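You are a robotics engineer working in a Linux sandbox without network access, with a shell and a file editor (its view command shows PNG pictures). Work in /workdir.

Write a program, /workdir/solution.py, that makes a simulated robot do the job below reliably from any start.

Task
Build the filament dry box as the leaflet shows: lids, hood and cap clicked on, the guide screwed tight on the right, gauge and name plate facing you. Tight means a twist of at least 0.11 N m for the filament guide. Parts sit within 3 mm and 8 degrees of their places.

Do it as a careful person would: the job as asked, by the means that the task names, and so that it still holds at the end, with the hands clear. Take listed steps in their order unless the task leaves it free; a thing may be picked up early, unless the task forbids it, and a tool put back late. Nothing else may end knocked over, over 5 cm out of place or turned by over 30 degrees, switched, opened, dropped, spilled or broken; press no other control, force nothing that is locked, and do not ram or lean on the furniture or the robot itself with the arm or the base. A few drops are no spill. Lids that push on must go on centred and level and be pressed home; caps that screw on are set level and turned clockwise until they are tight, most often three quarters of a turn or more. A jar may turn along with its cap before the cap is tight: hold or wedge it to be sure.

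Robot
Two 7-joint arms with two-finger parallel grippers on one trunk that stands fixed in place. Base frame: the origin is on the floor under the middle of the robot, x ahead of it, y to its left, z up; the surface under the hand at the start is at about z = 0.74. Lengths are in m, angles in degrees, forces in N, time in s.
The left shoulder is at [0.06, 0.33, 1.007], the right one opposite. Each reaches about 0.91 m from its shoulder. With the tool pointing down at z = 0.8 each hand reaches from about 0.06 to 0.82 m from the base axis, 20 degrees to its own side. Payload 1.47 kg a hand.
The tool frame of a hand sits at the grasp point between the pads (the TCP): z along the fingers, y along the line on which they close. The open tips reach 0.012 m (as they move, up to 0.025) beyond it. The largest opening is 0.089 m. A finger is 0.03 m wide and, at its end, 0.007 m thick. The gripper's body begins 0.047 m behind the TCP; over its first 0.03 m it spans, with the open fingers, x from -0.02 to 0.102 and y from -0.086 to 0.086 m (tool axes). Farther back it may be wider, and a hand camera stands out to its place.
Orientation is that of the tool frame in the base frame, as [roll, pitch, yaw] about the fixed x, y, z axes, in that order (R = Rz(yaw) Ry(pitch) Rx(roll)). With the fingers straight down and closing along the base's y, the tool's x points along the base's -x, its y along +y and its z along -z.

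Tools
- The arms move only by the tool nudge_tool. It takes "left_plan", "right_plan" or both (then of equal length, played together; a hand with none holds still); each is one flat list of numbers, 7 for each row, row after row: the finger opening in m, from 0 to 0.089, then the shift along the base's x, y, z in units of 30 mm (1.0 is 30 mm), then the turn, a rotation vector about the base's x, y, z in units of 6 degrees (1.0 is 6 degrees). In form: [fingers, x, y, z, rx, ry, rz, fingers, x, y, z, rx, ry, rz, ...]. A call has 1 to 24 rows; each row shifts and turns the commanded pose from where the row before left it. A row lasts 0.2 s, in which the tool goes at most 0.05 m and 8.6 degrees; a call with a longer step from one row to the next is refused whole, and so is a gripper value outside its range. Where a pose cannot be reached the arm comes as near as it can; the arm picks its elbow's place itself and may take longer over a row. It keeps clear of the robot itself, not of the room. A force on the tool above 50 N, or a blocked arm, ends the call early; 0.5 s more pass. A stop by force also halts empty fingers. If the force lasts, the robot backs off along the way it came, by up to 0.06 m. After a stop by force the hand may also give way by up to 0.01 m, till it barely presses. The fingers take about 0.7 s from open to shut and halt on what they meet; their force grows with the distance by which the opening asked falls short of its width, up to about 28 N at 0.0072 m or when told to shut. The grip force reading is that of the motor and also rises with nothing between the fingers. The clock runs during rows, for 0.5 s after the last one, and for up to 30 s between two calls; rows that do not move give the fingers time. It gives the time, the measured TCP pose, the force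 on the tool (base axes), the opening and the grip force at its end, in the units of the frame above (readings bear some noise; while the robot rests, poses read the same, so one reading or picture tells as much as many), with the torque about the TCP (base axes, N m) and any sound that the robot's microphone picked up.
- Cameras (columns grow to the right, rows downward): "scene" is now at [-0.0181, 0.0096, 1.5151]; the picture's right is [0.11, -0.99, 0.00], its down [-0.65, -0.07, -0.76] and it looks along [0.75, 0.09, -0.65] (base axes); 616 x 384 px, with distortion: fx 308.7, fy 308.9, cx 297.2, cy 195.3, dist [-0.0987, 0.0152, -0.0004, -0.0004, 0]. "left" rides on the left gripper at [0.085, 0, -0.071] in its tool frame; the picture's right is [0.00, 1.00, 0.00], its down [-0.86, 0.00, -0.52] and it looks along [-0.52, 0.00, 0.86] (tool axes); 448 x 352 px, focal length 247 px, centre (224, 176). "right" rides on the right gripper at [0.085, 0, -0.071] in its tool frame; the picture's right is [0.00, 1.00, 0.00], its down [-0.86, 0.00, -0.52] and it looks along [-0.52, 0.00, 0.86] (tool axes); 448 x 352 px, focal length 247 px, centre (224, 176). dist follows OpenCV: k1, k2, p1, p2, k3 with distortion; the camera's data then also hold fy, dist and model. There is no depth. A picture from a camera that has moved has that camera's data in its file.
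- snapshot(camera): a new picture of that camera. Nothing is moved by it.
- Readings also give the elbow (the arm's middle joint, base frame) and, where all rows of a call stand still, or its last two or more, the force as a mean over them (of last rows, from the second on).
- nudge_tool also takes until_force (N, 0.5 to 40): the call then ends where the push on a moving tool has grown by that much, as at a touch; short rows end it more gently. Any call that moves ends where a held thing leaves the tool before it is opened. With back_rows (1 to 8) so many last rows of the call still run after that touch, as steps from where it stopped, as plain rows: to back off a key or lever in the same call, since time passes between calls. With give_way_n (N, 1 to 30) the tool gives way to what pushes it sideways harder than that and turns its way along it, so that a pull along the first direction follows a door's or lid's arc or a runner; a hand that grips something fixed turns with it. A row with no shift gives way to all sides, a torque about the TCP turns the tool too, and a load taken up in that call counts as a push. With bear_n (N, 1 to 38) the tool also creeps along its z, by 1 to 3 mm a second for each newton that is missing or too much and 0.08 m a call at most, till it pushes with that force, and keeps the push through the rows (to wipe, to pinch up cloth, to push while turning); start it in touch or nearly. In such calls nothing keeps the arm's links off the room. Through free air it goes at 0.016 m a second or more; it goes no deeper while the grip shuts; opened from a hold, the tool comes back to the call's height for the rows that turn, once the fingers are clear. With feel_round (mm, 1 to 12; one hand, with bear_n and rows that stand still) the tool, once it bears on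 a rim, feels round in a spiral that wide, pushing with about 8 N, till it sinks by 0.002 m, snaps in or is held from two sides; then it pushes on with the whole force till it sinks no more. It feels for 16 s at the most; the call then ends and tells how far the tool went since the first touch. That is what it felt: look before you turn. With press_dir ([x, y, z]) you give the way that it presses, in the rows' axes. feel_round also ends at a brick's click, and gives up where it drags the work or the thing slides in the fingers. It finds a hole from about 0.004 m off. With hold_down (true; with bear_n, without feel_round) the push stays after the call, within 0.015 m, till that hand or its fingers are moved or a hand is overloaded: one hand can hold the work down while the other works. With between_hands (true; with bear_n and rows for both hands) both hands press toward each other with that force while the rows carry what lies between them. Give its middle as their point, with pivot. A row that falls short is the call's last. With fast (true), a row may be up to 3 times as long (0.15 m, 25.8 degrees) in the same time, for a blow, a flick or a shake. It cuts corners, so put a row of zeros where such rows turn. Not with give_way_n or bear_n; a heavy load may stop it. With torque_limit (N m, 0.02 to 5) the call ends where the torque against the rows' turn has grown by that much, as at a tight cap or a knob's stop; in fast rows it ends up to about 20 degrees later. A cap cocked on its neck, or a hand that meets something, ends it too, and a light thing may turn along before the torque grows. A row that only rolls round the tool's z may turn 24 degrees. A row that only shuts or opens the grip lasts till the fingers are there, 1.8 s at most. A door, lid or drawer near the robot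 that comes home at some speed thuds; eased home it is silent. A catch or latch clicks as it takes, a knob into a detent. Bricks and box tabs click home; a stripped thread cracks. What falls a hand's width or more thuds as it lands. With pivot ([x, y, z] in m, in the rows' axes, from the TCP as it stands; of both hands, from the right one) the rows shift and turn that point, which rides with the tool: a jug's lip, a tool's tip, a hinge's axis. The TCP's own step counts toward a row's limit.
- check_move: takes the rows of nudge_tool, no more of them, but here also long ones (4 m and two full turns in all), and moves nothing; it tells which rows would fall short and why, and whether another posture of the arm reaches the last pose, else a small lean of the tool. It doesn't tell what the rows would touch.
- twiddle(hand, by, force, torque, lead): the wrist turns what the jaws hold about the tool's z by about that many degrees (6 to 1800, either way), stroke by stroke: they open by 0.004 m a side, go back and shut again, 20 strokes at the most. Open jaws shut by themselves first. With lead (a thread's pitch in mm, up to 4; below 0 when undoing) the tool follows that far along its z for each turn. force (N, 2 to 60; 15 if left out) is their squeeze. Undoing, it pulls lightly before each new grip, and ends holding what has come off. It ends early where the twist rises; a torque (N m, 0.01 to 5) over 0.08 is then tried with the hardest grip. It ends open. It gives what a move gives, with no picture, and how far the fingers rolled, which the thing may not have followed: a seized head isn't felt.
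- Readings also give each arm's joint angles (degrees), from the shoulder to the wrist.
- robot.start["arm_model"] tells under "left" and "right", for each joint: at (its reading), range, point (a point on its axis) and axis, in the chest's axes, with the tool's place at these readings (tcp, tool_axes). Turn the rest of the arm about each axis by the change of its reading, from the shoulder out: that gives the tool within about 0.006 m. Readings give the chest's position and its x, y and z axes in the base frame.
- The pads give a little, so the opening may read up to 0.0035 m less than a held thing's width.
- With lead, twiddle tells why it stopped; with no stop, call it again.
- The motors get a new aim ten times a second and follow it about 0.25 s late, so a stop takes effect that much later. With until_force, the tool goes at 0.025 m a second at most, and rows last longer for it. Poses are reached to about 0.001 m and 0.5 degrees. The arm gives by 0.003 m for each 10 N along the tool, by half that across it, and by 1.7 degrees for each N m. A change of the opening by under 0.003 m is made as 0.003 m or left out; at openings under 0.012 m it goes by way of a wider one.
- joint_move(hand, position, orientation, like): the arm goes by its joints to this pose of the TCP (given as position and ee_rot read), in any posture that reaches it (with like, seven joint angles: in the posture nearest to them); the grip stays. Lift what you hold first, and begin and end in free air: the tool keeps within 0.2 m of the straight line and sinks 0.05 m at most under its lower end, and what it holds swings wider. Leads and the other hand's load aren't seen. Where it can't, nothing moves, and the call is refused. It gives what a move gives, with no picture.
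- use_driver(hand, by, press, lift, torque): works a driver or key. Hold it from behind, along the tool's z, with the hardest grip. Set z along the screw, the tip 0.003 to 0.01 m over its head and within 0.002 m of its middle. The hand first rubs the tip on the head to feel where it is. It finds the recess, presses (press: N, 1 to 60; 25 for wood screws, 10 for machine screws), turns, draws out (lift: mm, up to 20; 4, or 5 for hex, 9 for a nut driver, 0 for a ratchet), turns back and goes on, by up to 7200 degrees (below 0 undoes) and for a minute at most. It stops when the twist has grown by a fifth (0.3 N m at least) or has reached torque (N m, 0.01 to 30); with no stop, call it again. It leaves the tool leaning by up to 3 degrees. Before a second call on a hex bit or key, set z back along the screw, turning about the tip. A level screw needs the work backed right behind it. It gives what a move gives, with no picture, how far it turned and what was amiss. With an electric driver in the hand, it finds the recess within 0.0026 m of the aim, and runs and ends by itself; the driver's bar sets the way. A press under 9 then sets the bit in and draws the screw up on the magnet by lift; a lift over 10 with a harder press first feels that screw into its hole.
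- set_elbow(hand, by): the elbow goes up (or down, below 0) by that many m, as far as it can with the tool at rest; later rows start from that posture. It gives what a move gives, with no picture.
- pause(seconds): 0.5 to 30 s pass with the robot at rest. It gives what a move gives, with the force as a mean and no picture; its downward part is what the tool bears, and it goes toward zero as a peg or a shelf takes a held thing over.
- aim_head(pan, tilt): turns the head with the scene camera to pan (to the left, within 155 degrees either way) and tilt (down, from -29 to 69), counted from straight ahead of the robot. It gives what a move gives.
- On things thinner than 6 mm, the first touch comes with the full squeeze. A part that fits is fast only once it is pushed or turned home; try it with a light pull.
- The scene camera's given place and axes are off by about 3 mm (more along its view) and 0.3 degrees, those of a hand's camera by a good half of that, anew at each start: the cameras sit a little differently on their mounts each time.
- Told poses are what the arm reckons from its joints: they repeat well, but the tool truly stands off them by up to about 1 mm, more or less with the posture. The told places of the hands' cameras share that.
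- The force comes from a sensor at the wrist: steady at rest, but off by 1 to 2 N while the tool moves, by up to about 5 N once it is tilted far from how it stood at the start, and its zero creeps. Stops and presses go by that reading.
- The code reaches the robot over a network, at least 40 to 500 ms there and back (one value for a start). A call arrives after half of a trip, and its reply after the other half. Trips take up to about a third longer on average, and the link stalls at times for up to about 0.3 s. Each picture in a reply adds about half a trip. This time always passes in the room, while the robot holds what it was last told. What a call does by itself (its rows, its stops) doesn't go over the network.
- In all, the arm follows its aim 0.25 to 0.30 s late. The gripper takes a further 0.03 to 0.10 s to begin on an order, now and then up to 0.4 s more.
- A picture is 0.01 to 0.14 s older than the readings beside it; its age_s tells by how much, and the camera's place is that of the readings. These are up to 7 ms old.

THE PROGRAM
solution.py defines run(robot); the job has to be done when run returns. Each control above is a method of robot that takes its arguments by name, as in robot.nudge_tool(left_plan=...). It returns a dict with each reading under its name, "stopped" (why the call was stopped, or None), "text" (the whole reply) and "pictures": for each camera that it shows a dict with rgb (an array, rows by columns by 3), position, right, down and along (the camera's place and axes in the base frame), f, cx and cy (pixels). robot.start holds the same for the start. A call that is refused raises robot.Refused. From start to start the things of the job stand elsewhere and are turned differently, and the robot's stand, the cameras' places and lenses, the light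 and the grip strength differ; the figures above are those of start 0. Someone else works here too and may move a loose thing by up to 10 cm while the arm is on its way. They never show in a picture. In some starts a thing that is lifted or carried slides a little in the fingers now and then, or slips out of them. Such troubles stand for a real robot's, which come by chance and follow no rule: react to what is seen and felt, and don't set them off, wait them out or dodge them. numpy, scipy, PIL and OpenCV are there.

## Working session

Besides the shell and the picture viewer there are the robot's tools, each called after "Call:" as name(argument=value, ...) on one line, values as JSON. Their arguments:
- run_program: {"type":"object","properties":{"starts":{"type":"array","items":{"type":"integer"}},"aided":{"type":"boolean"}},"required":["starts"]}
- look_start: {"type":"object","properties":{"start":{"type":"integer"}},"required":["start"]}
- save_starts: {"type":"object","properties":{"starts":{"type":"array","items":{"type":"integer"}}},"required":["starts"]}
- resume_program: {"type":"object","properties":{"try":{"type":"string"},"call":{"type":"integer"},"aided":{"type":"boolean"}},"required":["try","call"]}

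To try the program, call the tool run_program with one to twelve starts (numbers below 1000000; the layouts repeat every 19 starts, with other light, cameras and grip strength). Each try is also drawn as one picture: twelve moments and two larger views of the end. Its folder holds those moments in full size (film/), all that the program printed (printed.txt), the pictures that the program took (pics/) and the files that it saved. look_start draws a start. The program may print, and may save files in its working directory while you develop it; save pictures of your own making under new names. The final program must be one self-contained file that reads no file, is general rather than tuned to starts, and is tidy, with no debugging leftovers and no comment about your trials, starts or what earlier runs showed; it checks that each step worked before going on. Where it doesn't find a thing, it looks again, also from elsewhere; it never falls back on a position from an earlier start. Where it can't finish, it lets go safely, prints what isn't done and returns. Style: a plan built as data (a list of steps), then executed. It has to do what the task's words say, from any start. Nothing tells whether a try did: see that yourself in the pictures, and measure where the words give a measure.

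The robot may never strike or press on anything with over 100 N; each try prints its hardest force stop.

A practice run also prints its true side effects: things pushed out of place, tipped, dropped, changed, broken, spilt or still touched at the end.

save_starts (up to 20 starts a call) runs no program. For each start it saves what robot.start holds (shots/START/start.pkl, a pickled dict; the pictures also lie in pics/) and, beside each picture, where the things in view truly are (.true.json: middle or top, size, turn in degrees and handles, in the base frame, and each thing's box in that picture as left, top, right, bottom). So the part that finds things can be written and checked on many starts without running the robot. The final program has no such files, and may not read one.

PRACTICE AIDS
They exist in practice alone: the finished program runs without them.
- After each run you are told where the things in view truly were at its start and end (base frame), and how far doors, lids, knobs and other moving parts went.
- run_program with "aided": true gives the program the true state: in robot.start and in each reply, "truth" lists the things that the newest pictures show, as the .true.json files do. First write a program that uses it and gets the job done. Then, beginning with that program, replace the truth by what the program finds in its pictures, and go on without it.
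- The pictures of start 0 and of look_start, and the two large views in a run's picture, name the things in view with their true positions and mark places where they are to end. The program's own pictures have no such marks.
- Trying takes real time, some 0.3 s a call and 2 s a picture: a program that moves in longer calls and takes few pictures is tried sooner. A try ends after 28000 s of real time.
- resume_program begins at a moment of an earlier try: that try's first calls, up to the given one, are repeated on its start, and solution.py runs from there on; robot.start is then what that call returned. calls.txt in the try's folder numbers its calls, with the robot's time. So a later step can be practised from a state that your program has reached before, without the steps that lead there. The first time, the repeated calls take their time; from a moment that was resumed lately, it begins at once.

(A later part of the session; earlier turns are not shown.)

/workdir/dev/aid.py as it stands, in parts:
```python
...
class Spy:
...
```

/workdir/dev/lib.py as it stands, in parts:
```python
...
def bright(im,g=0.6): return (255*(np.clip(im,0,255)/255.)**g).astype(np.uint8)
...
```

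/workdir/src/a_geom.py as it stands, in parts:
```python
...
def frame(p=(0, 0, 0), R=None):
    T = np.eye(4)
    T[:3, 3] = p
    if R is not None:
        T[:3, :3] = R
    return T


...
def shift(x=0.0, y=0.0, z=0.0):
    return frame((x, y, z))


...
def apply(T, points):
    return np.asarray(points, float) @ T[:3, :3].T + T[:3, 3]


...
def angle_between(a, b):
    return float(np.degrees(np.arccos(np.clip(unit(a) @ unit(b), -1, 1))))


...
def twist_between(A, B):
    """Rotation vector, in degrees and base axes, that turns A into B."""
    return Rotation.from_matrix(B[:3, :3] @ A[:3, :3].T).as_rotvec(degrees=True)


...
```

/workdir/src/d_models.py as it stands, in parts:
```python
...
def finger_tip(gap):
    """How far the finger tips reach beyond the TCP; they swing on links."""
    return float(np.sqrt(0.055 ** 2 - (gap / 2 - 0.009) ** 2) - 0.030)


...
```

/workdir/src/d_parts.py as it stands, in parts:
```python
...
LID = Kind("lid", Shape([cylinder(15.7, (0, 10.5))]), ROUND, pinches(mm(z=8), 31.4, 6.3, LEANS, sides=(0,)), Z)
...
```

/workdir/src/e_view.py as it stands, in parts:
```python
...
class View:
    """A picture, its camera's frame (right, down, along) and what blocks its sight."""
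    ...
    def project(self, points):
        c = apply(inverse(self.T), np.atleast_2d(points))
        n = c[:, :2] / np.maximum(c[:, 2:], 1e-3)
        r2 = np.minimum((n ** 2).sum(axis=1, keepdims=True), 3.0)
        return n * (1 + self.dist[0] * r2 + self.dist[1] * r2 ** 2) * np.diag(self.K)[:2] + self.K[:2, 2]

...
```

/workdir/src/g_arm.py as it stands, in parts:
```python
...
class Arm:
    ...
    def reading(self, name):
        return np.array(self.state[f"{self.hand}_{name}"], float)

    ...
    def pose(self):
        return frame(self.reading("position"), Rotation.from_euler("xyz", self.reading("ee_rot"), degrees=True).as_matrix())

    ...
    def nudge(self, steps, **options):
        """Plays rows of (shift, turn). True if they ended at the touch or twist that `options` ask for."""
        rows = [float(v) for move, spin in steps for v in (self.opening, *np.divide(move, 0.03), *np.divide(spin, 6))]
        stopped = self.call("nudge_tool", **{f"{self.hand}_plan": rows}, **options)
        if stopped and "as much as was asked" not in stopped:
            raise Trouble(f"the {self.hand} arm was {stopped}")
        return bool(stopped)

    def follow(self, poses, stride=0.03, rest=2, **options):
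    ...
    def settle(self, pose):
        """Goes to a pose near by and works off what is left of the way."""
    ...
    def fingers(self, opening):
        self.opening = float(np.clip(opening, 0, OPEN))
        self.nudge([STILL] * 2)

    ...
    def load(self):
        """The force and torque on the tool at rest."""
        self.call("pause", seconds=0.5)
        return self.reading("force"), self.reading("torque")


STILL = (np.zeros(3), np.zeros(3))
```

```bash
cd /workdir && cat src/g_arm.py src/j_job.py; cat dev/lib.py dev/aid.py dev/world.py dev/main1.py dev/main2.py dev/build.sh
```

```text
# ---------------------------------------------------------------- the arms

class Arm:
    """One arm with its fingers and camera. Both arms share `state`, the robot's last readings."""

    def __init__(self, robot, hand, state):
        self.robot, self.hand, self.state = robot, hand, state
        self.opening = OPEN
        self.told_mount = inverse(self.pose) @ View(robot.start["pictures"][hand]).T
        self.mount = MOUNT
        self.sounds = ""

    def reading(self, name):
        return np.array(self.state[f"{self.hand}_{name}"], float)

    @property
    def pose(self):
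        return frame(self.reading("position"), Rotation.from_euler("xyz", self.reading("ee_rot"), degrees=True).as_matrix())

    @property
    def q(self):
        return self.reading("joint angles")

    @property
    def gap(self):
        return float(self.reading("finger_gap"))

    def call(self, control, **arguments):
        try:
            reply = getattr(self.robot, control)(**arguments)
        except self.robot.Refused as refusal:
            raise Trouble(f"the {self.hand} arm refused a move: {refusal}") from refusal
        self.state.update(reply)
        self.sounds += str(reply.get("sound", ""))
        return reply["stopped"]

    def nudge(self, steps, **options):
        """Plays rows of (shift, turn). True if they ended at the touch or twist that `options` ask for."""
        rows = [float(v) for move, spin in steps for v in (self.opening, *np.divide(move, 0.03), *np.divide(spin, 6))]
        stopped = self.call("nudge_tool", **{f"{self.hand}_plan": rows}, **options)
        if stopped and "as much as was asked" not in stopped:
            raise Trouble(f"the {self.hand} arm was {stopped}")
        return bool(stopped)

    def follow(self, poses, stride=0.03, rest=2, **options):
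        steps = []
        for A, B in zip([self.pose] + list(poses), poses):
            move, spin = B[:3, 3] - A[:3, 3], twist_between(A, B)
            count = int(max(np.linalg.norm(move) / stride, np.linalg.norm(spin) / 7)) + 1
            steps += [(move / count, spin / count)] * count
        steps += [STILL] * rest
        return any(self.nudge(steps[k:k + 24], **options) for k in range(0, len(steps), 24))

    def settle(self, pose):
        """Goes to a pose near by and works off what is left of the way."""
        for _ in range(3):
            self.follow([pose], 0.015)
            if distance(self.pose, pose) < 0.0005:
                return
        if distance(self.pose, pose) > 0.003:
            raise Trouble(f"the {self.hand} arm falls short")

    def jump(self, pose, q):
        euler = Rotation.from_matrix(pose[:3, :3]).as_euler("xyz", degrees=True)
        stopped = self.call("joint_move", hand=self.hand, position=pose[:3, 3].tolist(),
                            orientation=euler.tolist(), like=np.round(q, 1).tolist())
        if stopped:
            raise Trouble(f"the {self.hand} arm was {stopped}")

    def fingers(self, opening):
        self.opening = float(np.clip(opening, 0, OPEN))
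        self.nudge([STILL] * 2)

    def holds(self, width):
        return width - 0.005 < self.gap < width + 0.003 and self.reading("finger_force") > 8

    def look(self):
        picture = self.robot.snapshot(camera=self.hand)["pictures"][self.hand]
        tool = View(picture).T @ inverse(self.told_mount)
        return View(picture, tool @ self.mount, [(finger_shape(self.gap), tool)])

    def load(self):
        """The force and torque on the tool at rest."""
        self.call("pause", seconds=0.5)
        return self.reading("force"), self.reading("torque")


STILL = (np.zeros(3), np.zeros(3))

# ---------------------------------------------------------------- the job

class Job:
    def __init__(self, robot):
        self.robot = robot
        state = dict(robot.start)
        self.arms = {hand: Arm(robot, hand, state) for hand in HANDS}
        self.planner = Planner(robot.start)
        self.foot, self.things, self.fixtures = None, [], []

    # ------------------------------------------------------------ getting about

    def bodies(self, but=None):
        return self.fixtures + [thing.body for thing in self.things if thing is not but]

    def overhead(self, hand, tool, q, gap):
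        """A pose above `tool`, clear of all that stands on the table, and the posture there."""
        top = max([apply(thing.T, thing.kind.shape.corners)[:, 2].max() for thing in self.things] + [TABLE + 0.13])
        rise = max(0.0, top + 0.11 - tool[2, 3])
        inward = unit((self.planner.arms[hand].shoulder - tool[:3, 3]) * [1, 1, 0])
        for pull in np.arange(0, 0.3, 0.03):
            high = frame(inward * pull + Z * rise) @ tool
            path = [between(tool, high, share) for share in np.linspace(0.125, 1, 8)]
            found = self.planner.track(hand, q, path, self.bodies())
            if found is not None and not any(hand_hits(T, gap, self.bodies()) for T in path):
                return high, found
        raise Trouble(f"no free way up for the {hand} hand")

    def rise(self, arm):
        high, _ = self.overhead(arm.hand, arm.pose, arm.q, arm.gap)
        if distance(high, arm.pose) > 0.005:
            arm.follow([high], 0.04, rest=0)

    def park(self, arm):
        pose = shift(0.38, 0.5 * self.planner.arms[arm.hand].side, 1.07) @ tool_axes(0, 10)
        if distance(arm.pose, pose) > 0.02:
            self.rise(arm)
            arm.jump(pose, self.planner.postures(arm.hand, pose[None])[0][0])

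    def travel(self, hand, tool, q, opening):
        """Takes an empty hand to a pose, with the other one out of the way."""
        arm = self.arms[hand]
        for other in self.arms.values():
            if other is not arm:
                self.park(other)
        q = self.planner.arms[hand].solve(tool[None], q[None])[0][0]
        high, q = self.overhead(hand, tool, q, opening)
        self.rise(arm)
        arm.jump(high, q)
        arm.opening = opening
        arm.follow([tool], 0.035, rest=3)
        return arm

    # ------------------------------------------------------------ looking

    def locate(self, thing, view, reach=0.012):
        """Fits a thing to a close view."""
        shape, others = thing.kind.shape, self.bodies(thing)
        spin = [] if thing.kind.axis is Z else [swivel(Z, 500 * reach)]
        T, _, _ = align([view], shape, thing.T, [slide(X, reach), slide(Y, reach)] + spin, others)
        fine = [slide(X, 0.002), slide(Y, 0.002), slide(Z, 0.001)] + [swivel(Z, 2)] * len(spin)
        T, score, share = align([view], shape, T, fine, others, search=False)
        self.note("locate", thing, view, T, score, share)
        if score < 0.25 or share < 0.15:
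            raise Trouble(f"the {thing.kind.name} is not where it was")
        thing.T = T

    def locate_foot(self, view):
        self.locate(self.foot, view, 0.004)
        for thing in self.things:
            if thing.seat is not None:
                thing.T = self.foot.T @ thing.seat

    def locate_held(self, thing, arm, view, grip):
        """Fits a held thing, which can only have slid or turned between the pads."""
        tool = arm.pose
        x, y, z = tool[:3, :3].T
        T, _, _ = align([view], thing.kind.shape, tool @ grip, [slide(x, 0.005), slide(z, 0.005), swivel(y, 8)])
        fine = [slide(x, 0.002), slide(y, 0.0006), slide(z, 0.002), swivel(x, 1), swivel(y, 3), swivel(z, 1)]
        T, score, share = align([view], thing.kind.shape, T, fine, search=False)
        self.note("held", thing, view, T, score, share, tool @ grip)
        thing.T = T
        return inverse(tool) @ T

    # ------------------------------------------------------------ handling

    def note(self, *what):
        pass

    def fits(self, thing, T):
        points = apply(T, thing.kind.points[::5])
        return (points[:, 0].min() > self.foot.T[0, 3] - 0.24 and np.abs(points[:, 1] - self.foot.T[1, 3]).max() < 0.62
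                and not crowded(points, 0.015, self.bodies(thing)))

    def plan(self, thing, goal):
        kind, bodies = thing.kind, self.bodies(thing)
        transfer = self.planner.route(kind, thing.T, goal, bodies)
        if transfer:
            return transfer
        yaws = (0,) if kind.axis is Z else range(0, 360, 30)
        spots = [shift(x, y, TABLE - kind.shape.low[2]) @ turn(Z, yaw) for x in np.arange(0.45, 0.81, 0.05)
                 for y in np.arange(-0.55, 0.56, 0.05) for yaw in yaws if np.hypot(*thing.centre[:2] - (x, y)) < 0.35]
        spots = [T for T in spots if self.fits(thing, T)]
        transfer = self.planner.route(kind, thing.T, goal, bodies, spots)
        if not transfer and kind.hauls:
            transfer = self.planner.haul(kind, thing.T, goal, bodies, spots, lambda T: self.fits(thing, T))
        if not transfer:
            raise Trouble(f"no way to bring the {kind.name} to its place")
        return transfer

    def pick(self, thing, goal):
        """Grips a thing for the next leg of its way to the goal."""
        seen_by = None
        for _ in range(5):
            transfer = self.plan(thing, goal)
            hold, opening, way = transfer.pick
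            arm, hover = self.arms[hold.hand], frame(way * HOVER) @ hold.tool
            self.note("plan", thing, transfer)
            if seen_by is arm and distance(arm.pose, hover) < 0.03 and np.linalg.norm(twist_between(arm.pose, hover)) < 20:
                break
            seen_by = self.travel(hold.hand, hover, hold.q, OPEN)
            self.locate(thing, arm.look())
        else:
            raise Trouble(f"the {thing.kind.name} does not stay in one place")
        arm.opening = opening
        arm.follow([hover], 0.015, rest=3)
        arm.follow([frame(way * 0.004) @ hold.tool], 0.005, until_force=5)
        arm.settle(hold.tool)
        arm.fingers(hold.grasp.width - 0.009)
        if not arm.holds(hold.grasp.width):
            raise Trouble(f"the grip on the {thing.kind.name} failed")
        return arm, transfer

    def put(self, thing, arm, transfer, seat):
        """Carries a gripped thing to the end of the transfer and sets it down. Gives the height left."""
        kind, grasp = thing.kind, transfer.pick.hold.grasp
        grip = inverse(arm.pose) @ thing.T
        grip[1, 3] = (inverse(transfer.pick.hold.tool) @ thing.T)[1, 3]
        path = self.planner.carry(arm.hand, arm.q, transfer.pick.hold.tool, transfer.place.hold.tool, kind, grip,
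                                  grasp.width, self.bodies(thing))
        if path is None:
            raise Trouble(f"no free way for the {kind.name}")
        arm.follow(path, 0.025, rest=3)
        for _ in range(4):
            if not arm.holds(grasp.width):
                raise Trouble(f"the {kind.name} slipped out")
            view = arm.look()
            grip = self.locate_held(thing, arm, view, grip)
            if seat is not None:
                self.locate_foot(view)
            goal = nearest_alike(kind, transfer.goal if seat is None else self.foot.T @ seat, thing.T)
            above = shift(z=thing.T[2, 3] - goal[2, 3]) @ goal
            arm.settle(above @ inverse(grip))
            if distance(above, thing.T) < 0.004 and np.linalg.norm(twist_between(above, thing.T)) < 3:
                break
        tool = goal @ inverse(grip)
        arm.follow([shift(z=-0.003) @ tool], 0.003, until_force=4)
        thing.T = arm.pose @ grip
        self.note("down", thing, arm, tool)
        return thing.T[2, 3] - goal[2, 3]

    def let_go(self, arm, access):
        arm.fingers(access.opening)
        arm.follow([frame(access.way * HOVER) @ arm.pose], 0.015)


def nearest_alike(kind, goal, T):
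    """Of all poses in which a part lies as in `goal`, the one nearest to T."""
    if kind.axis is None:
        return goal
    now, wanted = T[:3, :3] @ kind.axis, goal[:3, :3] @ kind.axis
    if kind.axis is X and now @ wanted < 0:
        wanted = -wanted
    return frame(goal[:3, 3], (turn(unit(np.cross(now, wanted)), angle_between(now, wanted)) @ T)[:3, :3])
import glob,pickle,json,sys,time
sys.path.insert(0,'/workdir/dev')
for _f in sorted(glob.glob('/workdir/src/*.py')): exec(compile(open(_f).read(),_f,'exec'))
from sheet import sheet
from cam import start,truth
np.set_printoptions(precision=2,suppress=True,linewidth=170)
def bright(im,g=0.6): return (255*(np.clip(im,0,255)/255.)**g).astype(np.uint8)
def tool_of(r,h): return frame(r[h+'_position'],Rotation.from_euler('xyz',r[h+'_ee_rot'],degrees=True).as_matrix())
def overlay(view,items,zoom=4,pad=12,others=(),g=0.6,size=None):
    pts=[]
    for shape,T in items:
        o=Outline(view,shape,T,others,2)
        if len(o.points): pts.append(o.uv)
    uv=np.vstack(pts) if pts else np.array([[0,0],[447,351]])
    a=np.maximum(uv.min(0)-pad,0).astype(int); b=np.minimum(uv.max(0)+pad,view.rgb.shape[1::-1]).astype(int)
    if size: zoom=size/max(b-a)
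    im=cv2.resize(bright(view.rgb[a[1]:b[1],a[0]:b[0],::-1],g),None,fx=zoom,fy=zoom,interpolation=cv2.INTER_CUBIC)
    for u in (uv-a+0.5)*zoom-0.5: cv2.circle(im,(int(u[0]*16),int(u[1]*16)),14,(255,0,255),-1,cv2.LINE_AA,4)
    return im
def calib_dims(build,p0,obs,free=None,sig=1.5,rounds=(2,1.5,1,1,0.8,0.8),verbose=True):
    """obs: list of [view,T,freedoms,others(,arg)]; fits dims p (mm) and each pose."""
    names=list(p0); p=dict(p0); free=free or names
    tot=[np.zeros(len(o[2])) for o in obs]; T0=[o[1] for o in obs]
    for width in rounds:
        nd=len(free); N=nd+sum(len(o[2]) for o in obs); H=np.zeros((N,N)); g=np.zeros(N); k=nd; stats=[]
        for i,o in enumerate(obs):
            v,T,fr,oth=o[:4]; arg=o[4:]; sh=build(p,*arg); moves=[f(apply(T0[i],sh.middle)) for f in fr]
            T=T0[i]
            for m,u in zip(moves,tot[i]): T=m(u)@T
            o[1]=T
            L=Outline(v,sh,T,oth,5); idx=list(range(nd))+list(range(k,k+len(fr)))
            H[range(k,k+len(fr)),range(k,k+len(fr))]+=4; g[k:k+len(fr)]-=4*tot[i]; k+=len(fr)
            if len(L.points)<8: continue
            off,w=L.nearest_edge(width); w=w/(1+(off/(0.7*width))**2)**2
            step=2.5*np.linalg.norm(apply(T,sh.middle)-v.eye)/v.K[0,0]; cols=[]
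            for n in free:
                for e in (1e-3,-1e-3):
                    P=build({**p,n:p[n]+e},*arg).edges(T,v.eye,step)[0]
                    if len(P)==len(L.keep): break
                cols.append(((v.project(P[L.keep])-L.uv)*L.normal).sum(1)/e)
            J=np.c_[np.array(cols).T,L.slopes(moves)] if moves else np.array(cols).T
            H[np.ix_(idx,idx)]+=J.T@(J*w[:,None]); g[idx]+=J.T@(w*off); stats.append(np.sqrt((w*off**2).sum()/w.sum()))
        H[range(nd),range(nd)]+=1/sig**2; g[:nd]-=np.array([p[n]-p0[n] for n in free])/sig**2
        d=np.linalg.solve(H,g); k=nd
        for n,x in zip(free,d): p[n]+=x
        for i,o in enumerate(obs): tot[i]+=d[k:k+len(o[2])]; k+=len(o[2])
    if verbose: print({n:round(float(p[n]),2) for n in names},'rms',np.mean(stats).round(2))
    return p,tot
MOUNT0=frame((0.085,0,-0.071),np.array([[0,1,0],[-0.85535,0,-0.51805],[-0.51805,0,0.85535]]).T)
def tip0(gap):
    y=0.035465-(0.0889-gap)/2
    return 0.012+np.sqrt(0.055**2-y*y)-0.042039
exec(open('/workdir/dev/world.py').read())

# ================================================================ development aids
import pickle,time
np.set_printoptions(precision=2,suppress=True,linewidth=200)
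TRUTH={}; LOG=dict(n=0,pics=0,last=[])
def bright(im,g=0.6): return (255*(np.clip(im,0,255)/255.)**g).astype(np.uint8)
def overlay(view,items,pad=12,others=(),g=0.6,size=300):
    pts=[o.uv for o in (Outline(view,shape,T,others,2) for shape,T in items) if len(o.points)]
    uv=np.vstack(pts) if pts else np.array([[0,0],[447,351]])
    a=np.maximum(uv.min(0)-pad,0).astype(int); b=np.minimum(uv.max(0)+pad,view.rgb.shape[1::-1]).astype(int); zoom=size/max(b-a)
    im=cv2.resize(bright(view.rgb[a[1]:b[1],a[0]:b[0],::-1],g),None,fx=zoom,fy=zoom,interpolation=cv2.INTER_CUBIC)
    for u in (uv-a+0.5)*zoom-0.5: cv2.circle(im,(int(u[0]*16),int(u[1]*16)),11,(255,0,255),-1,cv2.LINE_AA,4)
    return im
class Spy:
    def __init__(s,r): s._r=r; s.start=r.start; s.Refused=r.Refused; LOG['last']=r.start.get('truth',[]); s.t=0
    def __getattr__(s,name):
        def f(**k):
            LOG['n']+=1; r=getattr(s._r,name)(**k)
            if name=='snapshot': LOG['last']=r.get('truth',[]); LOG['pic']=r['pictures'][k['camera']]; return r
            h=k.get('hand') or ('left' if 'left_plan' in k else 'right' if 'right_plan' in k else None); s.t=r['time_s']
            extra={a:b for a,b in r.items() if a not in s.start and a not in('stopped','text','truth') and 'allow' not in a and 'mean' not in a}
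            if h and (VERBOSE or r['stopped'] or extra): print(f"   #{LOG['n']} {name[:5]} {h[0]} t{r['time_s']:.0f} p",np.array(r[h+'_position'])*1000,'F',r[h+'_force'],'M',r[h+'_torque'],'g',r[h+'_finger_gap'],r[h+'_finger_force'],'q',np.round(r[h+'_joint angles']).astype(int),(r['stopped'] or '')[-60:],extra or '')
            return r
        return f
def off(kind,T):
    c=[(np.linalg.norm(t['centre']-apply(T,kind.shape.middle)),i,t) for i,t in enumerate(LOG['last']) if NAMES.get(t['name'])==kind.name]
    if not c: return 'no truth'
    t=min(c)[2]; K,U=true_pose(t)
    return f"est-true {(apply(T,kind.shape.middle)-t['centre'])*1000} tilt {t['tilt']}"+('' if kind.axis is Z else f" yaw {wrap(heading(T[:3,1])-heading(U[:3,1]),180 if kind.axis is X else 360):.1f}")
def note(self,what,thing,*a):
    n=LOG['n']; k=thing.kind
    if what in('locate','held'):
        view,T,score,share=a[:4]; ref=a[4] if len(a)>4 else thing.T
        print(f" #{n} {what} {k.name} moved",(T[:3,3]-ref[:3,3])*1000,twist_between(ref,T),f"s{score:.2f}/{share:.2f}",off(k,T))
        cv2.imwrite(f'{n:03d}_{what}_{k.name[:4]}.jpg',overlay(view,[(k.shape,T)],others=self.bodies(thing) if what=='locate' else ()))
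        pickle.dump(dict(pic=LOG['pic'],T=view.T,tool=view.blockers[0][1] if view.blockers else None,gap=[x.gap for x in self.arms.values()],pose=T,ref=ref,truth=LOG['last'],things=[(t.kind.name,t.T) for t in self.things]),open(f'{n:03d}_{what}_{k.name[:4]}.pkl','wb'))
    elif what=='plan':
        r=a[0]; h=r.pick.hold; print(f" #{n} plan {k.name} {h.hand[0]}{[x is h.grasp for x in list(k.grasps)+list(k.hauls)].index(True)} lean {angle_between(h.tool[:3,2],-Z):.0f} open {r.pick.opening:.3f}/{r.place.opening:.3f} q",h.q.round().astype(int),'to',r.goal[:3,3]*1000)
    elif what=='down': print(f" #{n} down {k.name} tool-goal",(a[0].pose[:3,3]-a[1][:3,3])*1000,'in foot',(inverse(self.foot.T)@thing.T)[:3,3]*1000)
    else: print(f" #{n}",what,k.name,*a)
Job.note=note
def aided_world(job,robot):
    seen=[]
    for h,arm in job.arms.items():
        sg=1 if h=='left' else -1; views=[]
        for x,y in ((.56,.47),(.76,.27),(.58,.13)):
            T=shift(x-.036,y*sg,1.02)@tool_axes(0,31); job.travel(h,T,job.planner.postures(h,T[None])[0][0],OPEN); v=arm.look(); seen+=LOG['last']; views.append(View(LOG['pic'],MOUNT))
        T,q,_=align(views,finger_outline(arm.gap),frame(),[slide(a,.005) for a in MOUNT[:3,:3].T]); arm.mount=inverse(T)@MOUNT; print('mount',h,T[:3,3]*1000,q)
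    for t in {(t['name'],tuple(t['centre'])):t for t in seen}.values():
        K,T=true_pose(t)
        if K: job.things.append(Thing(K,T))
    job.foot=[t for t in job.things if t.kind is FOOT][0]
    job.fixtures=[(Shape([box((260,400),(-200,300),(0,280))]),job.foot.T)]+[(ROLLER_HOLDER if t.kind is ROLLER else SPOOL_HOLDER,t.T) for t in job.things if t.kind in (ROLLER,SPOOL) and np.linalg.norm(t.T[:2,3]-job.foot.T[:2,3])>.1]
NAMES={'dry box foot':'foot','spool roller':'roller','silica gel pot':'pot','gel pot lid':'lid','humidity gauge':'gauge','name plate':'name plate','sample spool':'spool','clear hood':'hood','filament guide':'guide','dust cap':'cap'}
def true_pose(t):
    K={k.name:k for k in (FOOT,ROLLER,POT,LID,GAUGE,PLATE,SPOOL,HOOD,GUIDE,CAP)}.get(NAMES.get(t['name']))
    if K is None: return None,None
    R=turn(Z,t['yaw']+90)
    if K is HOOD and t['tilt']>45: R=R@turn(Y,-90)
    if K.axis is Z: R=frame()
    T=frame(t['centre'])@R@frame(-K.shape.middle)
    if K not in (ROLLER,SPOOL):
        low=apply(T,K.shape.corners)[:,2].min()
        if abs(low-TABLE)<0.004: T[2,3]+=TABLE-low
    return K,T
VERBOSE=True
SEQ=[(ROLLER,mm(0,34,26.5)),(ROLLER,mm(0,-34,26.5))]+[(POT,mm(x,y,10)) for x,y in RINGS]+[(LID,mm(x,y,43.5)) for x,y in RINGS[:1]]
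def run(robot):
    robot=Spy(robot); job=Job(robot); aided_world(job,robot)
    for kind,seat in SEQ:
        t=min((t for t in job.things if t.kind is kind and t.seat is None),key=lambda t:distance(t.T,job.foot.T@seat))
        print('==',kind.name,LOG['n'],robot.t)
        arm,tr=job.pick(t,job.foot.T@seat)
        left=job.put(t,arm,tr,seat)
        job.let_go(arm,tr.place)
        v=arm.look(); job.locate_foot(v); job.locate(t,v,.004); print('   result',(inverse(job.foot.T)@t.T)[:3,3]*1000); t.seat=seat
VERBOSE=False
def run(robot):
    robot=Spy(robot); job=Job(robot); out=[]
    for h,arm in job.arms.items():
        sg=1 if h=='left' else -1
        for x,y in ((.58,.12),(.76,.25),(.56,.46)):
            T=shift(x-.036,y*sg,1.04)@tool_axes(0,31); job.travel(h,T,job.planner.postures(h,T[None])[0][0],OPEN); v=arm.look(); out.append(dict(hand=h,pic=LOG['pic'],tool=v.blockers[0][1],gap=arm.gap,truth=LOG['last']))
    job.park(job.arms['right']); robot.snapshot(camera='scene'); out.append(dict(hand='scene',pic=LOG['pic'],truth=LOG['last']))
    pickle.dump(out,open('survey.pkl','wb'))
#!/bin/bash
cd /workdir
if [ -n "$1" ]; then cat src/*.py dev/world.py dev/aid.py "$@" > solution.py; else cat src/*.py > solution.py; fi
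python3 -m py_compile solution.py && wc -l solution.py
```

View /workdir/start0/pics/000_scene.png

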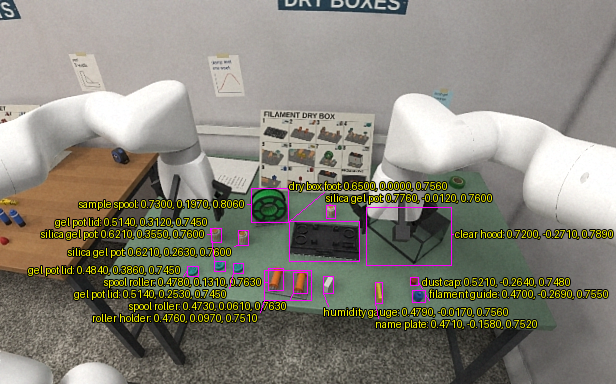

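```bash
cd /workdir && cat dev/sheet.py dev/cam.py dev/colstats.py && ls runs/008_start19 && cat > /tmp/a.py <<'E'
exec(open('/workdir/dev/lib.py').read())
d=pickle.load(open('/workdir/runs/008_start19/survey.pkl','rb'))
ims=[np.asarray(e['pic']['rgb'])[...,::-1] for e in d[:6]]
cv2.imwrite('/tmp/s.png',np.vstack([np.hstack([ims[2],ims[1],ims[4]]),np.hstack([ims[0],ims[3],ims[5]])]))
cv2.imwrite('/tmp/s2.png',np.asarray(d[6]['pic']['rgb'])[...,::-1])
print(d[0]['truth'][0]); print(d[0]['pic'].keys())
E
python3 /tmp/a.py
```

```text
import sys,cv2,numpy as np
def sheet(files,out,cols=3,scale=1.0,rot=False,crop=None,label=True):
    ims=[]
    for f in files:
        im=cv2.imread(f) if isinstance(f,str) else f
        if crop: im=im[crop[1]:crop[3],crop[0]:crop[2]]
        if rot: im=im[::-1,::-1]
        im=cv2.resize(im,None,fx=scale,fy=scale,interpolation=cv2.INTER_CUBIC if scale>1 else cv2.INTER_AREA)
        if label and isinstance(f,str): cv2.putText(im,f.split('/')[-1][:-4],(3,13),0,0.45,(0,255,255),1)
        ims.append(im)
    H=max(i.shape[0] for i in ims); W=max(i.shape[1] for i in ims)
    ims=[cv2.copyMakeBorder(i,0,H-i.shape[0],0,W-i.shape[1],0) for i in ims]
    while len(ims)%cols: ims.append(ims[0]*0)
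    cv2.imwrite(out,np.vstack([np.hstack(ims[i:i+cols]) for i in range(0,len(ims),cols)]))
if __name__=='__main__':
    import argparse
    a=argparse.ArgumentParser(); a.add_argument('files',nargs='+'); a.add_argument('-o',default='/tmp/s.png'); a.add_argument('-c',type=int,default=3); a.add_argument('-s',type=float,default=1); a.add_argument('-r',action='store_true'); a.add_argument('--crop',type=int,nargs=4)
    a=a.parse_args(); sheet(a.files,a.o,a.c,a.s,a.r,a.crop)
import numpy as np,cv2,pickle,json
def rays(p,uv):
    uv=np.atleast_2d(np.array(uv,float))
    if 'dist' in p and p['dist'] is not None:
        K=np.array([[p['f'],0,p['cx']],[0,p.get('fy',p['f']),p['cy']],[0,0,1]])
        n=cv2.undistortPoints(uv[:,None],K,np.array(p['dist'],float))[:,0]
    else: n=(uv-[p['cx'],p['cy']])/p['f']
    return n[:,:1]*np.array(p['right'])+n[:,1:]*np.array(p['down'])+np.array(p['along'])
def onz(p,uv,z):
    r=rays(p,uv); o=np.array(p['position']); return o+r*((z-o[2])/r[:,2:])
def proj(p,X):
    d=np.atleast_2d(X)-np.array(p['position']); c=d@np.array([p['right'],p['down'],p['along']]).T
    n=c[:,:2]/c[:,2:]
    if 'dist' in p:
        k1,k2,p1,p2,k3=p['dist']; r2=(n**2).sum(1); x,y=n.T; g=1+k1*r2+k2*r2**2+k3*r2**3
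        n=np.c_[x*g+2*p1*x*y+p2*(r2+2*x*x),y*g+p1*(r2+2*y*y)+2*p2*x*y]
    return n*[p['f'],p.get('fy',p['f'])]+[p['cx'],p['cy']]
def ortho(p,x0,x1,y0,y1,z,res):
    xs=np.arange(x1,x0,-res); ys=np.arange(y1,y0,-res)
    X,Y=np.meshgrid(xs,ys,indexing='ij')
    uv=proj(p,np.c_[X.ravel(),Y.ravel(),np.full(X.size,z)]).reshape(*X.shape,2).astype(np.float32)
    return cv2.remap(p['rgb'],uv[...,0],uv[...,1],cv2.INTER_LINEAR)
def start(s): return pickle.load(open(f'/workdir/shots/{s}/start.pkl','rb'))
def truth(s):
    seen={}
    for c in ['scene','left','right']:
        for t in json.load(open(f'/workdir/shots/{s}/pics/000_{c}.true.json'))['things']: seen[(t['name'],tuple(t['centre']))]=t
    return list(seen.values())
exec(open('/workdir/dev/lib.py').read())
def mask_of(view,shape,T):
    m=np.zeros(view.rgb.shape[:2],np.uint8)
    for s in shape.solids:
        if s.look!='glass': cv2.fillConvexPoly(m,cv2.convexHull((view.project(apply(T,s.surface(s.half[0]/3 if s.is_round else 1)))*16).astype(np.int32)),1,8,4)
    return m
D={}; tabs=[]
for s in range(19):
    d=start(s); th=[true_pose(t) for t in truth(s) if true_pose(t)[0]]
    for h in HANDS:
        tool=tool_of(d,h); v=View(d['pictures'][h]); fm=cv2.dilate(mask_of(v,finger_shape(.0887),tool),np.ones((9,9)))
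        ms=[(k,mask_of(v,k.shape,T)) for k,T in th if apply(inverse(v.T),T[:3,3])[2]>.1]
        allm=sum(m for k,m in ms)+fm
        uv=np.mgrid[0:448:3,0:352:3].reshape(2,-1).T; P=v.on_level(uv,TABLE); F=[t for t in truth(s) if t['name']=='roller holder' or t['name']=='spool roller'][0]['centre']
        ok=(P[:,0]>F[0]-.02)&(P[:,0]<.85)&(abs(P[:,1])<.5)&(cv2.dilate(allm,np.ones((7,7)))[uv[:,1],uv[:,0]]==0)
        if ok.sum()<300: continue
        L=np.log(v.rgb+6); tp=L[uv[ok,1],uv[ok,0]]; t=np.median(tp,0); tabs.append(np.exp(t)-6)
        f=lambda p:np.c_[(p-t)[:,0]-(p-t)[:,1],(p-t)[:,2]-(p-t)[:,1],(p-t).mean(1)]
        D.setdefault('table',[]).append(f(tp[::20]))
        for k,m in ms:
            e=cv2.erode(m,np.ones((3,3)))&(allm==1)
            if e.sum(): p=L[e>0]; D.setdefault(k.name,[]).append(f(p[np.random.permutation(len(p))[:80]]))
tabs=np.array(tabs); print(tabs.round()[::3]); print(np.log(tabs[:,[0,2]]/tabs[:,1:2]).mean(0),np.log(tabs[:,[0,2]]/tabs[:,1:2]).std(0))
im=np.full((560,1200,3),255,np.uint8)
C={'table':(0,255,0),'roller':(0,140,255),'pot':(255,0,255),'lid':(200,200,0),'gauge':(170,170,170),'name plate':(0,200,200),'spool':(0,110,0),'guide':(255,0,0),'cap':(0,0,255),'foot':(0,0,0),'hood':(255,255,255)}
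for o in (0,600):
    for g in np.arange(-1.5,2.01,.5):
        cv2.line(im,(int(o+260+g*160),0),(int(o+260+g*160),560),(220,220,220)); cv2.line(im,(o,int(280-g*160)),(o+600,int(280-g*160)),(220,220,220)); cv2.putText(im,str(g),(int(o+260+g*160),555),0,.4,(0,0,0)); cv2.putText(im,str(g),(o,int(280-g*160)),0,.4,(0,0,0))
for k,v in D.items():
    if k=='hood': continue
    v=np.vstack(v)
    for a,b,l in v[np.random.permutation(len(v))[:700]]: cv2.circle(im,(int(260+a*160),int(280-b*160)),1,C[k],-1); cv2.circle(im,(int(860+a*160),int(280-l*160)),1,C[k],-1)
    print(k,np.percentile(v,[5,50,95],axis=0).T.round(2).tolist())
cv2.imwrite('/tmp/s.png',im)
calls.txt
film
film.png
pics
printed.txt
solution.py
survey.pkl
{'name': 'spool roller', 'centre': [0.478, 0.131, 0.763], 'size': [0.028, 0.028, 0.068], 'yaw': -95.0, 'tilt': 90, 'foot_top_z': [0.746, 0.779]}
dict_keys(['position', 'right', 'down', 'along', 'f', 'cx', 'cy', 'age_s', 'rgb'])
```

View /tmp/s.png

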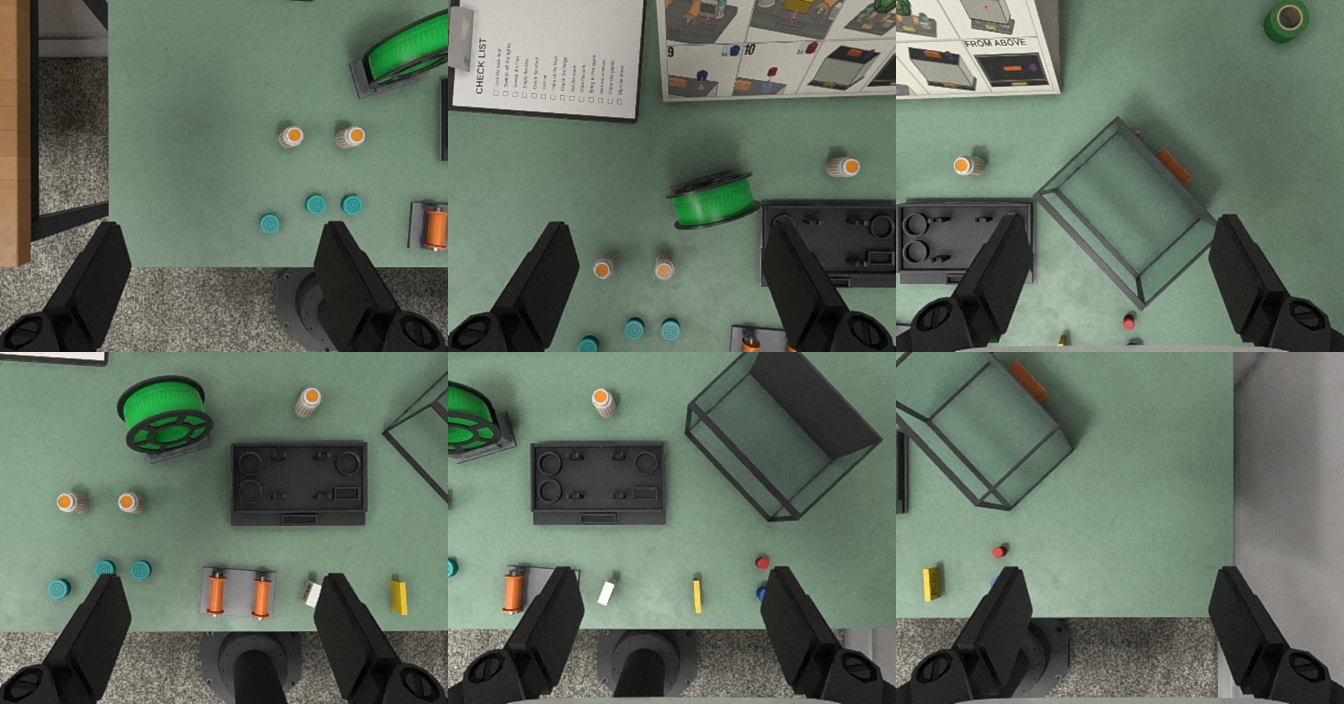

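View /tmp/s2.png

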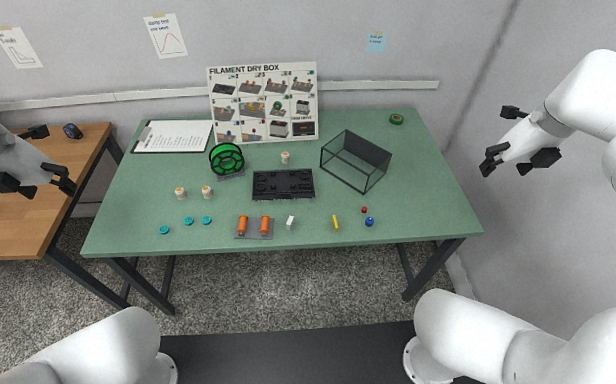

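```bash
cd /workdir && ls runs; head -5 runs/007_start0/calls.txt; tail -14 runs/007_start0/calls.txt | cut -c1-200; tail -25 runs/007_start0/printed.txt | cut -c1-220; ls runs/007_start0 | tail -12
```

```text
002_start17
003_start0
004_start0
005_start0
006_start0
007_start0
008_start19
008_start20
008_start21
008_start22
008_start23
008_start24
008_start25
008_start26
008_start27
008_start28
1 3.1 s joint_move
2 6.3 s joint_move
3 7.7 s nudge_tool
4 7.8 s snapshot
5 10.2 s joint_move
124 208.4 s nudge_tool
125 209.6 s nudge_tool
126 209.7 s snapshot
127 211.4 s nudge_tool
128 212.6 s nudge_tool
129 213.8 s nudge_tool
130 213.9 s snapshot
131 215.6 s nudge_tool
132 216.8 s nudge_tool
133 218.0 s nudge_tool
134 220.2 s nudge_tool
135 221.4 s nudge_tool
136 223.4 s nudge_tool
137 223.5 s snapshot
 #119 locate foot moved [-2.44  1.25 -0.45] [ 0.   0.  -0.2] s0.66/0.34 est-true [-0.78  0.28  0.57] tilt 0 yaw -0.2
   #120 nudge r t204 p [681.3  77.8 834.3] F [0.1, 0.2, 0.2] M [-0.03, 0.02, 0.0] g 0.0312 27.6 q [38 52 -6 66  4 45  2]  
   #121 nudge r t205 p [681.4  77.7 834.3] F [0.0, 0.3, 0.3] M [-0.05, 0.01, 0.0] g 0.0312 27.6 q [37 52 -6 66  4 45  2]  
 #122 held lid moved [-1.2  -0.48 -1.46] [-3.05  5.14 -0.08] s0.78/0.77 est-true [-2.27 -0.71 -3.25] tilt 6
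 #122 locate foot moved [-0.24 -0.2  -0.01] [ 0.    0.   -0.06] s0.70/0.40 est-true [-1.02  0.09  0.55] tilt 0 yaw -0.3
   #123 nudge r t207 p [679.5  75.5 835. ] F [0.2, 0.3, 0.3] M [-0.05, 0.05, 0.0] g 0.0312 27.2 q [37 48 -6 77  5 34  1]  
   #124 nudge r t208 p [679.9  75.5 833.4] F [0.2, 0.4, 0.0] M [-0.06, 0.03, -0.01] g 0.0312 27.1 q [38 48 -6 77  4 33  2]  
   #125 nudge r t210 p [679.7  75.5 834.5] F [0.0, 0.5, 0.2] M [-0.07, 0.01, -0.02] g 0.0312 27.8 q [38 48 -6 77  4 33  2]  
 #126 held lid moved [0.92 0.43 1.17] [ 2.78 -4.73  0.07] s0.78/0.69 est-true [-1.95 -0.24 -1.83] tilt 1
 #126 locate foot moved [0.28 0.04 0.15] [0.   0.   0.06] s0.64/0.37 est-true [-0.74  0.12  0.71] tilt 0 yaw -0.2
   #127 nudge r t211 p [681.4  77.6 834.3] F [0.2, 0.1, 0.3] M [-0.02, 0.03, 0.0] g 0.0312 27.7 q [37 52 -6 68  4 44  1]  
   #128 nudge r t213 p [681.5  76.6 835.6] F [0.0, 0.4, 0.1] M [-0.06, 0.0, -0.01] g 0.0312 27.4 q [37 52 -6 68  4 44  1]  
   #129 nudge r t214 p [681.4  76.9 834.4] F [0.2, 0.5, 0.4] M [-0.08, 0.04, -0.01] g 0.0312 27.3 q [37 52 -6 67  4 44  2]  
 #130 held lid moved [-0.73 -0.12 -1.4 ] [-2.98  4.93 -0.06] s0.80/0.77 est-true [-1.86 -0.01 -3.49] tilt 5
 #130 locate foot moved [-0.01  0.18 -0.13] [ 0.    0.   -0.07] s0.72/0.40 est-true [-0.75  0.31  0.57] tilt 0 yaw -0.3
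   #131 nudge r t216 p [678.9  76.1 834.2] F [0.2, 0.4, 0.1] M [-0.06, 0.03, -0.01] g 0.0312 27.9 q [38 48 -6 78  4 32  2]  
   #132 nudge r t217 p [680.2  75.2 834.1] F [-0.1, 0.6, 0.2] M [-0.09, 0.0, -0.02] g 0.0312 27.7 q [38 48 -6 78  4 33  1]  
   #133 nudge r t218 p [678.9  75.2 835.3] F [0.0, 0.5, 0.2] M [-0.07, 0.01, -0.02] g 0.0312 27.6 q [38 47 -6 78  4 33  2]  
   #134 nudge r t220 p [680.3  76.1 818.6] F [0.2, 0.3, 0.4] M [-0.05, 0.04, 0.0] g 0.0312 27.9 q [39 49 -7 77  6 31  0] ose now lies on the row's line, as far along as the tool got {'stopped in row 8 (right hand)': "the
 #134 down lid tool-goal [0.8  0.61 1.26] in foot [22.76 77.57 44.76]
   #135 nudge r t221 p [680.3  76.1 818.7] F [0.0, 0.2, 0.3] M [-0.04, 0.01, 0.0] g 0.0431 0.1 q [39 49 -7 77  6 31  0]  
   #136 nudge r t223 p [659.   64.2 879.2] F [0.2, 0.4, 0.1] M [-0.05, 0.04, -0.01] g 0.0431 0.0 q [40 39 -8 85  5 34  0]  
 #137 locate foot moved [-0.32 -0.31 -0.06] [0.   0.   0.02] s0.66/0.54 est-true [-1.07 -0.01  0.51] tilt 0 yaw -0.3
 #137 locate lid moved [-1.44 -0.59 -0.04] [0. 0. 0.] s0.82/1.00 est-true [-1.03  0.13 -0.21] tilt 0
   result [21.67 77.27 44.78]
130_locate_foot.jpg
130_locate_foot.pkl
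137_locate_foot.jpg
137_locate_foot.pkl
137_locate_lid.jpg
137_locate_lid.pkl
calls.txt
film
film.png
pics
printed.txt
solution.py
```

```bash
cd /workdir && cat > dev/main3.py <<'E'
VERBOSE=True
def run(robot):
    print([k for k in robot.start]); S=dict(robot.start)
    robot=Spy(robot)
    class A(Arm):
        def __init__(s,robot,hand,state): s.robot,s.hand,s.state,s.opening,s.sounds=robot,hand,state,.043,''
    arm=A(robot,'right',S); arm.fingers(0.0)
    T=arm.pose; edge=np.array([-.015*np.sign(T[2,0]),0,finger_tip(0)]); top=np.array([.682,.0773,.796])
    T=frame(top-apply(T,edge))@T; print('lean',angle_between(T[:3,2],-Z))
    arm.follow([shift(z=.012)@T]); arm.settle(shift(z=.008)@T); F0,M0=arm.load()
    arm.follow([shift(z=-.008)@T],.002,until_force=3); print('touch',(arm.pose[:3,3]-T[:3,3])*1000)
    P0=arm.pose; F=arm.load()[0]-F0; tot=np.zeros(3)
    for k in range(16):
        d=np.r_[F[:2]*.0004,-.002]; tot+=d
        arm.nudge([(d,np.zeros(3))]+[STILL]*3); F=arm.reading('force')-F0
        print('   cmd',tot*1000,'moved',(arm.pose[:3,3]-P0[:3,3])*1000,'F',F,'tw',twist_between(P0,arm.pose))
        if 'click' in S['text']: print(S['text'])
        if F[2]>42: break
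    arm.nudge([(-tot/3,np.zeros(3))]*3+[(Z*.01,np.zeros(3))]*3+[STILL]*2)
E
dev/build.sh dev/main3.py
```

```text
1152 solution.py
```

Call:
resume_program(try="007_start0", call=136, aided=true)

```text
start 0: the program ran to its end; ended at 258 s after 25 calls; force stops 0; side effects: none; picture: runs/009_start0/film.png
truly, at the start (base frame, m): spool roller middle [0.478, 0.131, 0.763], turned -95.0 degrees; spool roller middle [0.473, 0.061, 0.763], turned -95.0 degrees; silica gel pot middle [0.621, 0.263, 0.76], turned 141.0 degrees; silica gel pot middle [0.621, 0.355, 0.76], turned 167.0 degrees; silica gel pot middle [0.776, -0.012, 0.76], turned 50.0 degrees; humidity gauge middle [0.479, -0.017, 0.756], turned 158.0 degrees; name plate middle [0.471, -0.158, 0.752], turned 4.0 degrees; sample spool middle [0.73, 0.197, 0.806], turned -74.0 degrees; gel pot lid middle [0.514, 0.253, 0.745], turned -49.0 degrees; gel pot lid middle [0.514, 0.312, 0.745], turned -88.0 degrees; gel pot lid middle [0.484, 0.386, 0.745], turned -168.0 degrees; clear hood middle [0.72, -0.271, 0.789], turned 43.0 degrees; filament guide middle [0.47, -0.269, 0.755], turned -162.0 degrees; dust cap middle [0.521, -0.264, 0.748], turned -90.0 degrees; roller holder middle [0.476, 0.097, 0.751], turned -95.0 degrees; dry box foot middle [0.65, 0.0, 0.756], turned -90.0 degrees
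truly, at the end (base frame, m): spool roller middle [0.659, -0.034, 0.767], turned -90.0 degrees; spool roller middle [0.66, 0.034, 0.767], turned -90.0 degrees; silica gel pot middle [0.682, -0.077, 0.77], turned 116.0 degrees; silica gel pot middle [0.639, 0.077, 0.77], turned 138.0 degrees; silica gel pot middle [0.682, 0.077, 0.77], turned 48.0 degrees; humidity gauge middle [0.479, -0.017, 0.756], turned 158.0 degrees; name plate middle [0.471, -0.158, 0.752], turned 4.0 degrees; sample spool middle [0.73, 0.197, 0.806], turned -74.0 degrees; gel pot lid middle [0.682, 0.077, 0.79], turned -78.0 degrees; gel pot lid middle [0.514, 0.312, 0.745], turned -88.0 degrees; gel pot lid middle [0.484, 0.386, 0.745], turned -168.0 degrees; clear hood middle [0.72, -0.271, 0.789], turned 43.0 degrees; filament guide middle [0.47, -0.269, 0.755], turned -162.0 degrees; dust cap middle [0.521, -0.264, 0.748], turned -90.0 degrees; dry box foot middle [0.65, 0.0, 0.756], turned -90.0 degrees; spool holder middle [0.73, 0.197, 0.753], turned -74.0 degrees
0, -0.6, 12.1] M [-0.13, 0.09, -0.02] g 0.0 21.7 q [38 50 -6 75  6 32  0]  
   cmd [ -1.64  -1.24 -12.  ] moved [ 0.8  0.2 -0.5] F [-1.  -1.  11.9] tw [ 0.41 -0.69 -0.  ]
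   #15 nudge r t243 p [686.9  79.6 823.9] F [-1.3, -0.3, 13.8] M [-0.11, 0.11, -0.02] g 0.0 22.4 q [38 50 -6 75  6 32  0]  
   cmd [ -2.04  -1.64 -14.  ] moved [ 0.9  0.  -0.5] F [-1.3 -0.7 13.6] tw [ 0.54 -0.72  0.04]
   #16 nudge r t245 p [686.8  79.6 823.8] F [-0.9, -0.3, 15.4] M [-0.12, 0.1, -0.01] g 0.0 21.8 q [38 50 -6 76  6 31  0]  
   cmd [ -2.56  -1.92 -16.  ] moved [ 0.8  0.  -0.6] F [-0.9 -0.7 15.2] tw [ 0.64 -0.9   0.04]
   #17 nudge r t246 p [687.   80.1 823.9] F [-1.6, -0.8, 17.5] M [-0.15, 0.13, -0.02] g 0.0 22.4 q [38 50 -6 76  6 31  0]  
   cmd [ -2.92  -2.2  -18.  ] moved [ 1.   0.5 -0.5] F [-1.6 -1.2 17.3] tw [ 0.56 -0.94 -0.  ]
   #18 nudge r t248 p [686.8  80.  823.9] F [-1.0, -0.7, 18.1] M [-0.14, 0.12, -0.01] g 0.0 21.6 q [38 50 -6 76  6 31  0]  
   cmd [ -3.56  -2.68 -20.  ] moved [ 0.8  0.4 -0.5] F [-1.  -1.1 17.9] tw [ 0.67 -1.12 -0.  ]
   #19 nudge r t249 p [686.9  79.9 823.9] F [-1.4, -0.4, 19.8] M [-0.13, 0.13, -0.02] g 0.0 21.6 q [38 50 -6 76  6 30  0]  
   cmd [ -3.96  -3.12 -22.  ] moved [ 0.9  0.3 -0.5] F [-1.4 -0.8 19.6] tw [ 0.8  -1.15  0.04]
   #20 nudge r t250 p [686.7  79.8 823.8] F [-0.9, -0.3, 21.4] M [-0.14, 0.11, -0.01] g 0.0 22.5 q [38 50 -6 76  6 30  0]  
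   cmd [ -4.52  -3.44 -24.  ] moved [ 0.7  0.2 -0.6] F [-0.9 -0.7 21.2] tw [ 0.9  -1.33  0.04]
   #21 nudge r t252 p [686.8  79.8 823.7] F [-1.6, -0.8, 23.6] M [-0.16, 0.14, -0.02] g 0.0 22.4 q [38 50 -6 77  6 30  0]  
   cmd [ -4.88  -3.72 -26.  ] moved [ 0.8  0.2 -0.7] F [-1.6 -1.2 23.4] tw [ 0.95 -1.41  0.04]
   #22 nudge r t253 p [686.6  79.6 823.7] F [-1.0, -0.2, 25.3] M [-0.13, 0.15, -0.01] g 0.0 21.7 q [38 50 -6 77  6 30  0]  
   cmd [ -5.52  -4.2  -28.  ] moved [ 0.6  0.  -0.7] F [-1.  -0.6 25.1] tw [ 1.05 -1.58  0.04]
   #23 nudge r t255 p [686.3  79.5 822.5] F [-1.8, -0.6, 26.3] M [-0.14, 0.18, -0.01] g 0.0 22.1 q [38 50 -6 77  6 29  0]  {'heard': 'snap'}
   cmd [ -5.92  -4.44 -30.  ] moved [ 0.3 -0.1 -1.9] F [-1.8 -1.  26.1] tw [ 1.05 -1.58  0.04]
   #24 nudge r t256 p [686.4  79.5 822.5] F [-2.5, -1.0, 28.3] M [-0.16, 0.18, -0.02] g 0.0 22.0 q [38 50 -6 77  6 29  0]  
   cmd [ -6.64  -4.84 -32.  ] moved [ 0.4 -0.1 -1.9] F [-2.5 -1.4 28.1] tw [ 1.11 -1.67  0.04]
   #25 nudge r t258 p [685.6  80.  854.5] F [-0.1, 0.4, 0.2] M [-0.06, -0.01, -0.02] g 0.0 23.0 q [38 48 -6 74  5 36  0]
```

```bash
cd /workdir && ls runs/007_start0/*.pkl | xargs -n1 basename | tr '\n' ' ' && cat > /tmp/a.py <<'E'
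exec(open('/workdir/dev/lib.py').read())
ims=[]
for n in ('118','126','137'):
    f=[x for x in glob.glob(f'/workdir/runs/007_start0/{n}*lid.pkl')]
    if not f: f=sorted(glob.glob('/workdir/runs/007_start0/*held_lid.pkl'))[:1]
    d=pickle.load(open(f[0],'rb')); v=View(d['pic'],d['T']); u=v.project(apply(d['pose'],LID.shape.middle))[0].astype(int)
    ims.append(cv2.resize(bright(np.asarray(d['pic']['rgb'])[u[1]-55:u[1]+55,u[0]-55:u[0]+55,::-1],.8),None,fx=3.6,fy=3.6,interpolation=cv2.INTER_CUBIC))
cv2.imwrite('/tmp/s.png',np.hstack(ims))
E
python3 /tmp/a.py
```

```text
023_locate_roll.pkl 031_held_roll.pkl 031_locate_foot.pkl 036_locate_foot.pkl 036_locate_roll.pkl 040_locate_roll.pkl 048_held_roll.pkl 048_locate_foot.pkl 053_locate_foot.pkl 053_locate_roll.pkl 057_locate_pot.pkl 064_held_pot.pkl 064_locate_foot.pkl 071_locate_foot.pkl 071_locate_pot.pkl 076_locate_pot.pkl 084_held_pot.pkl 084_locate_foot.pkl 091_locate_foot.pkl 091_locate_pot.pkl 095_locate_pot.pkl 101_held_pot.pkl 101_locate_foot.pkl 106_locate_foot.pkl 106_locate_pot.pkl 111_locate_lid.pkl 119_held_lid.pkl 119_locate_foot.pkl 122_held_lid.pkl 122_locate_foot.pkl 126_held_lid.pkl 126_locate_foot.pkl 130_held_lid.pkl 130_locate_foot.pkl 137_locate_foot.pkl 137_locate_lid.pkl 
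```

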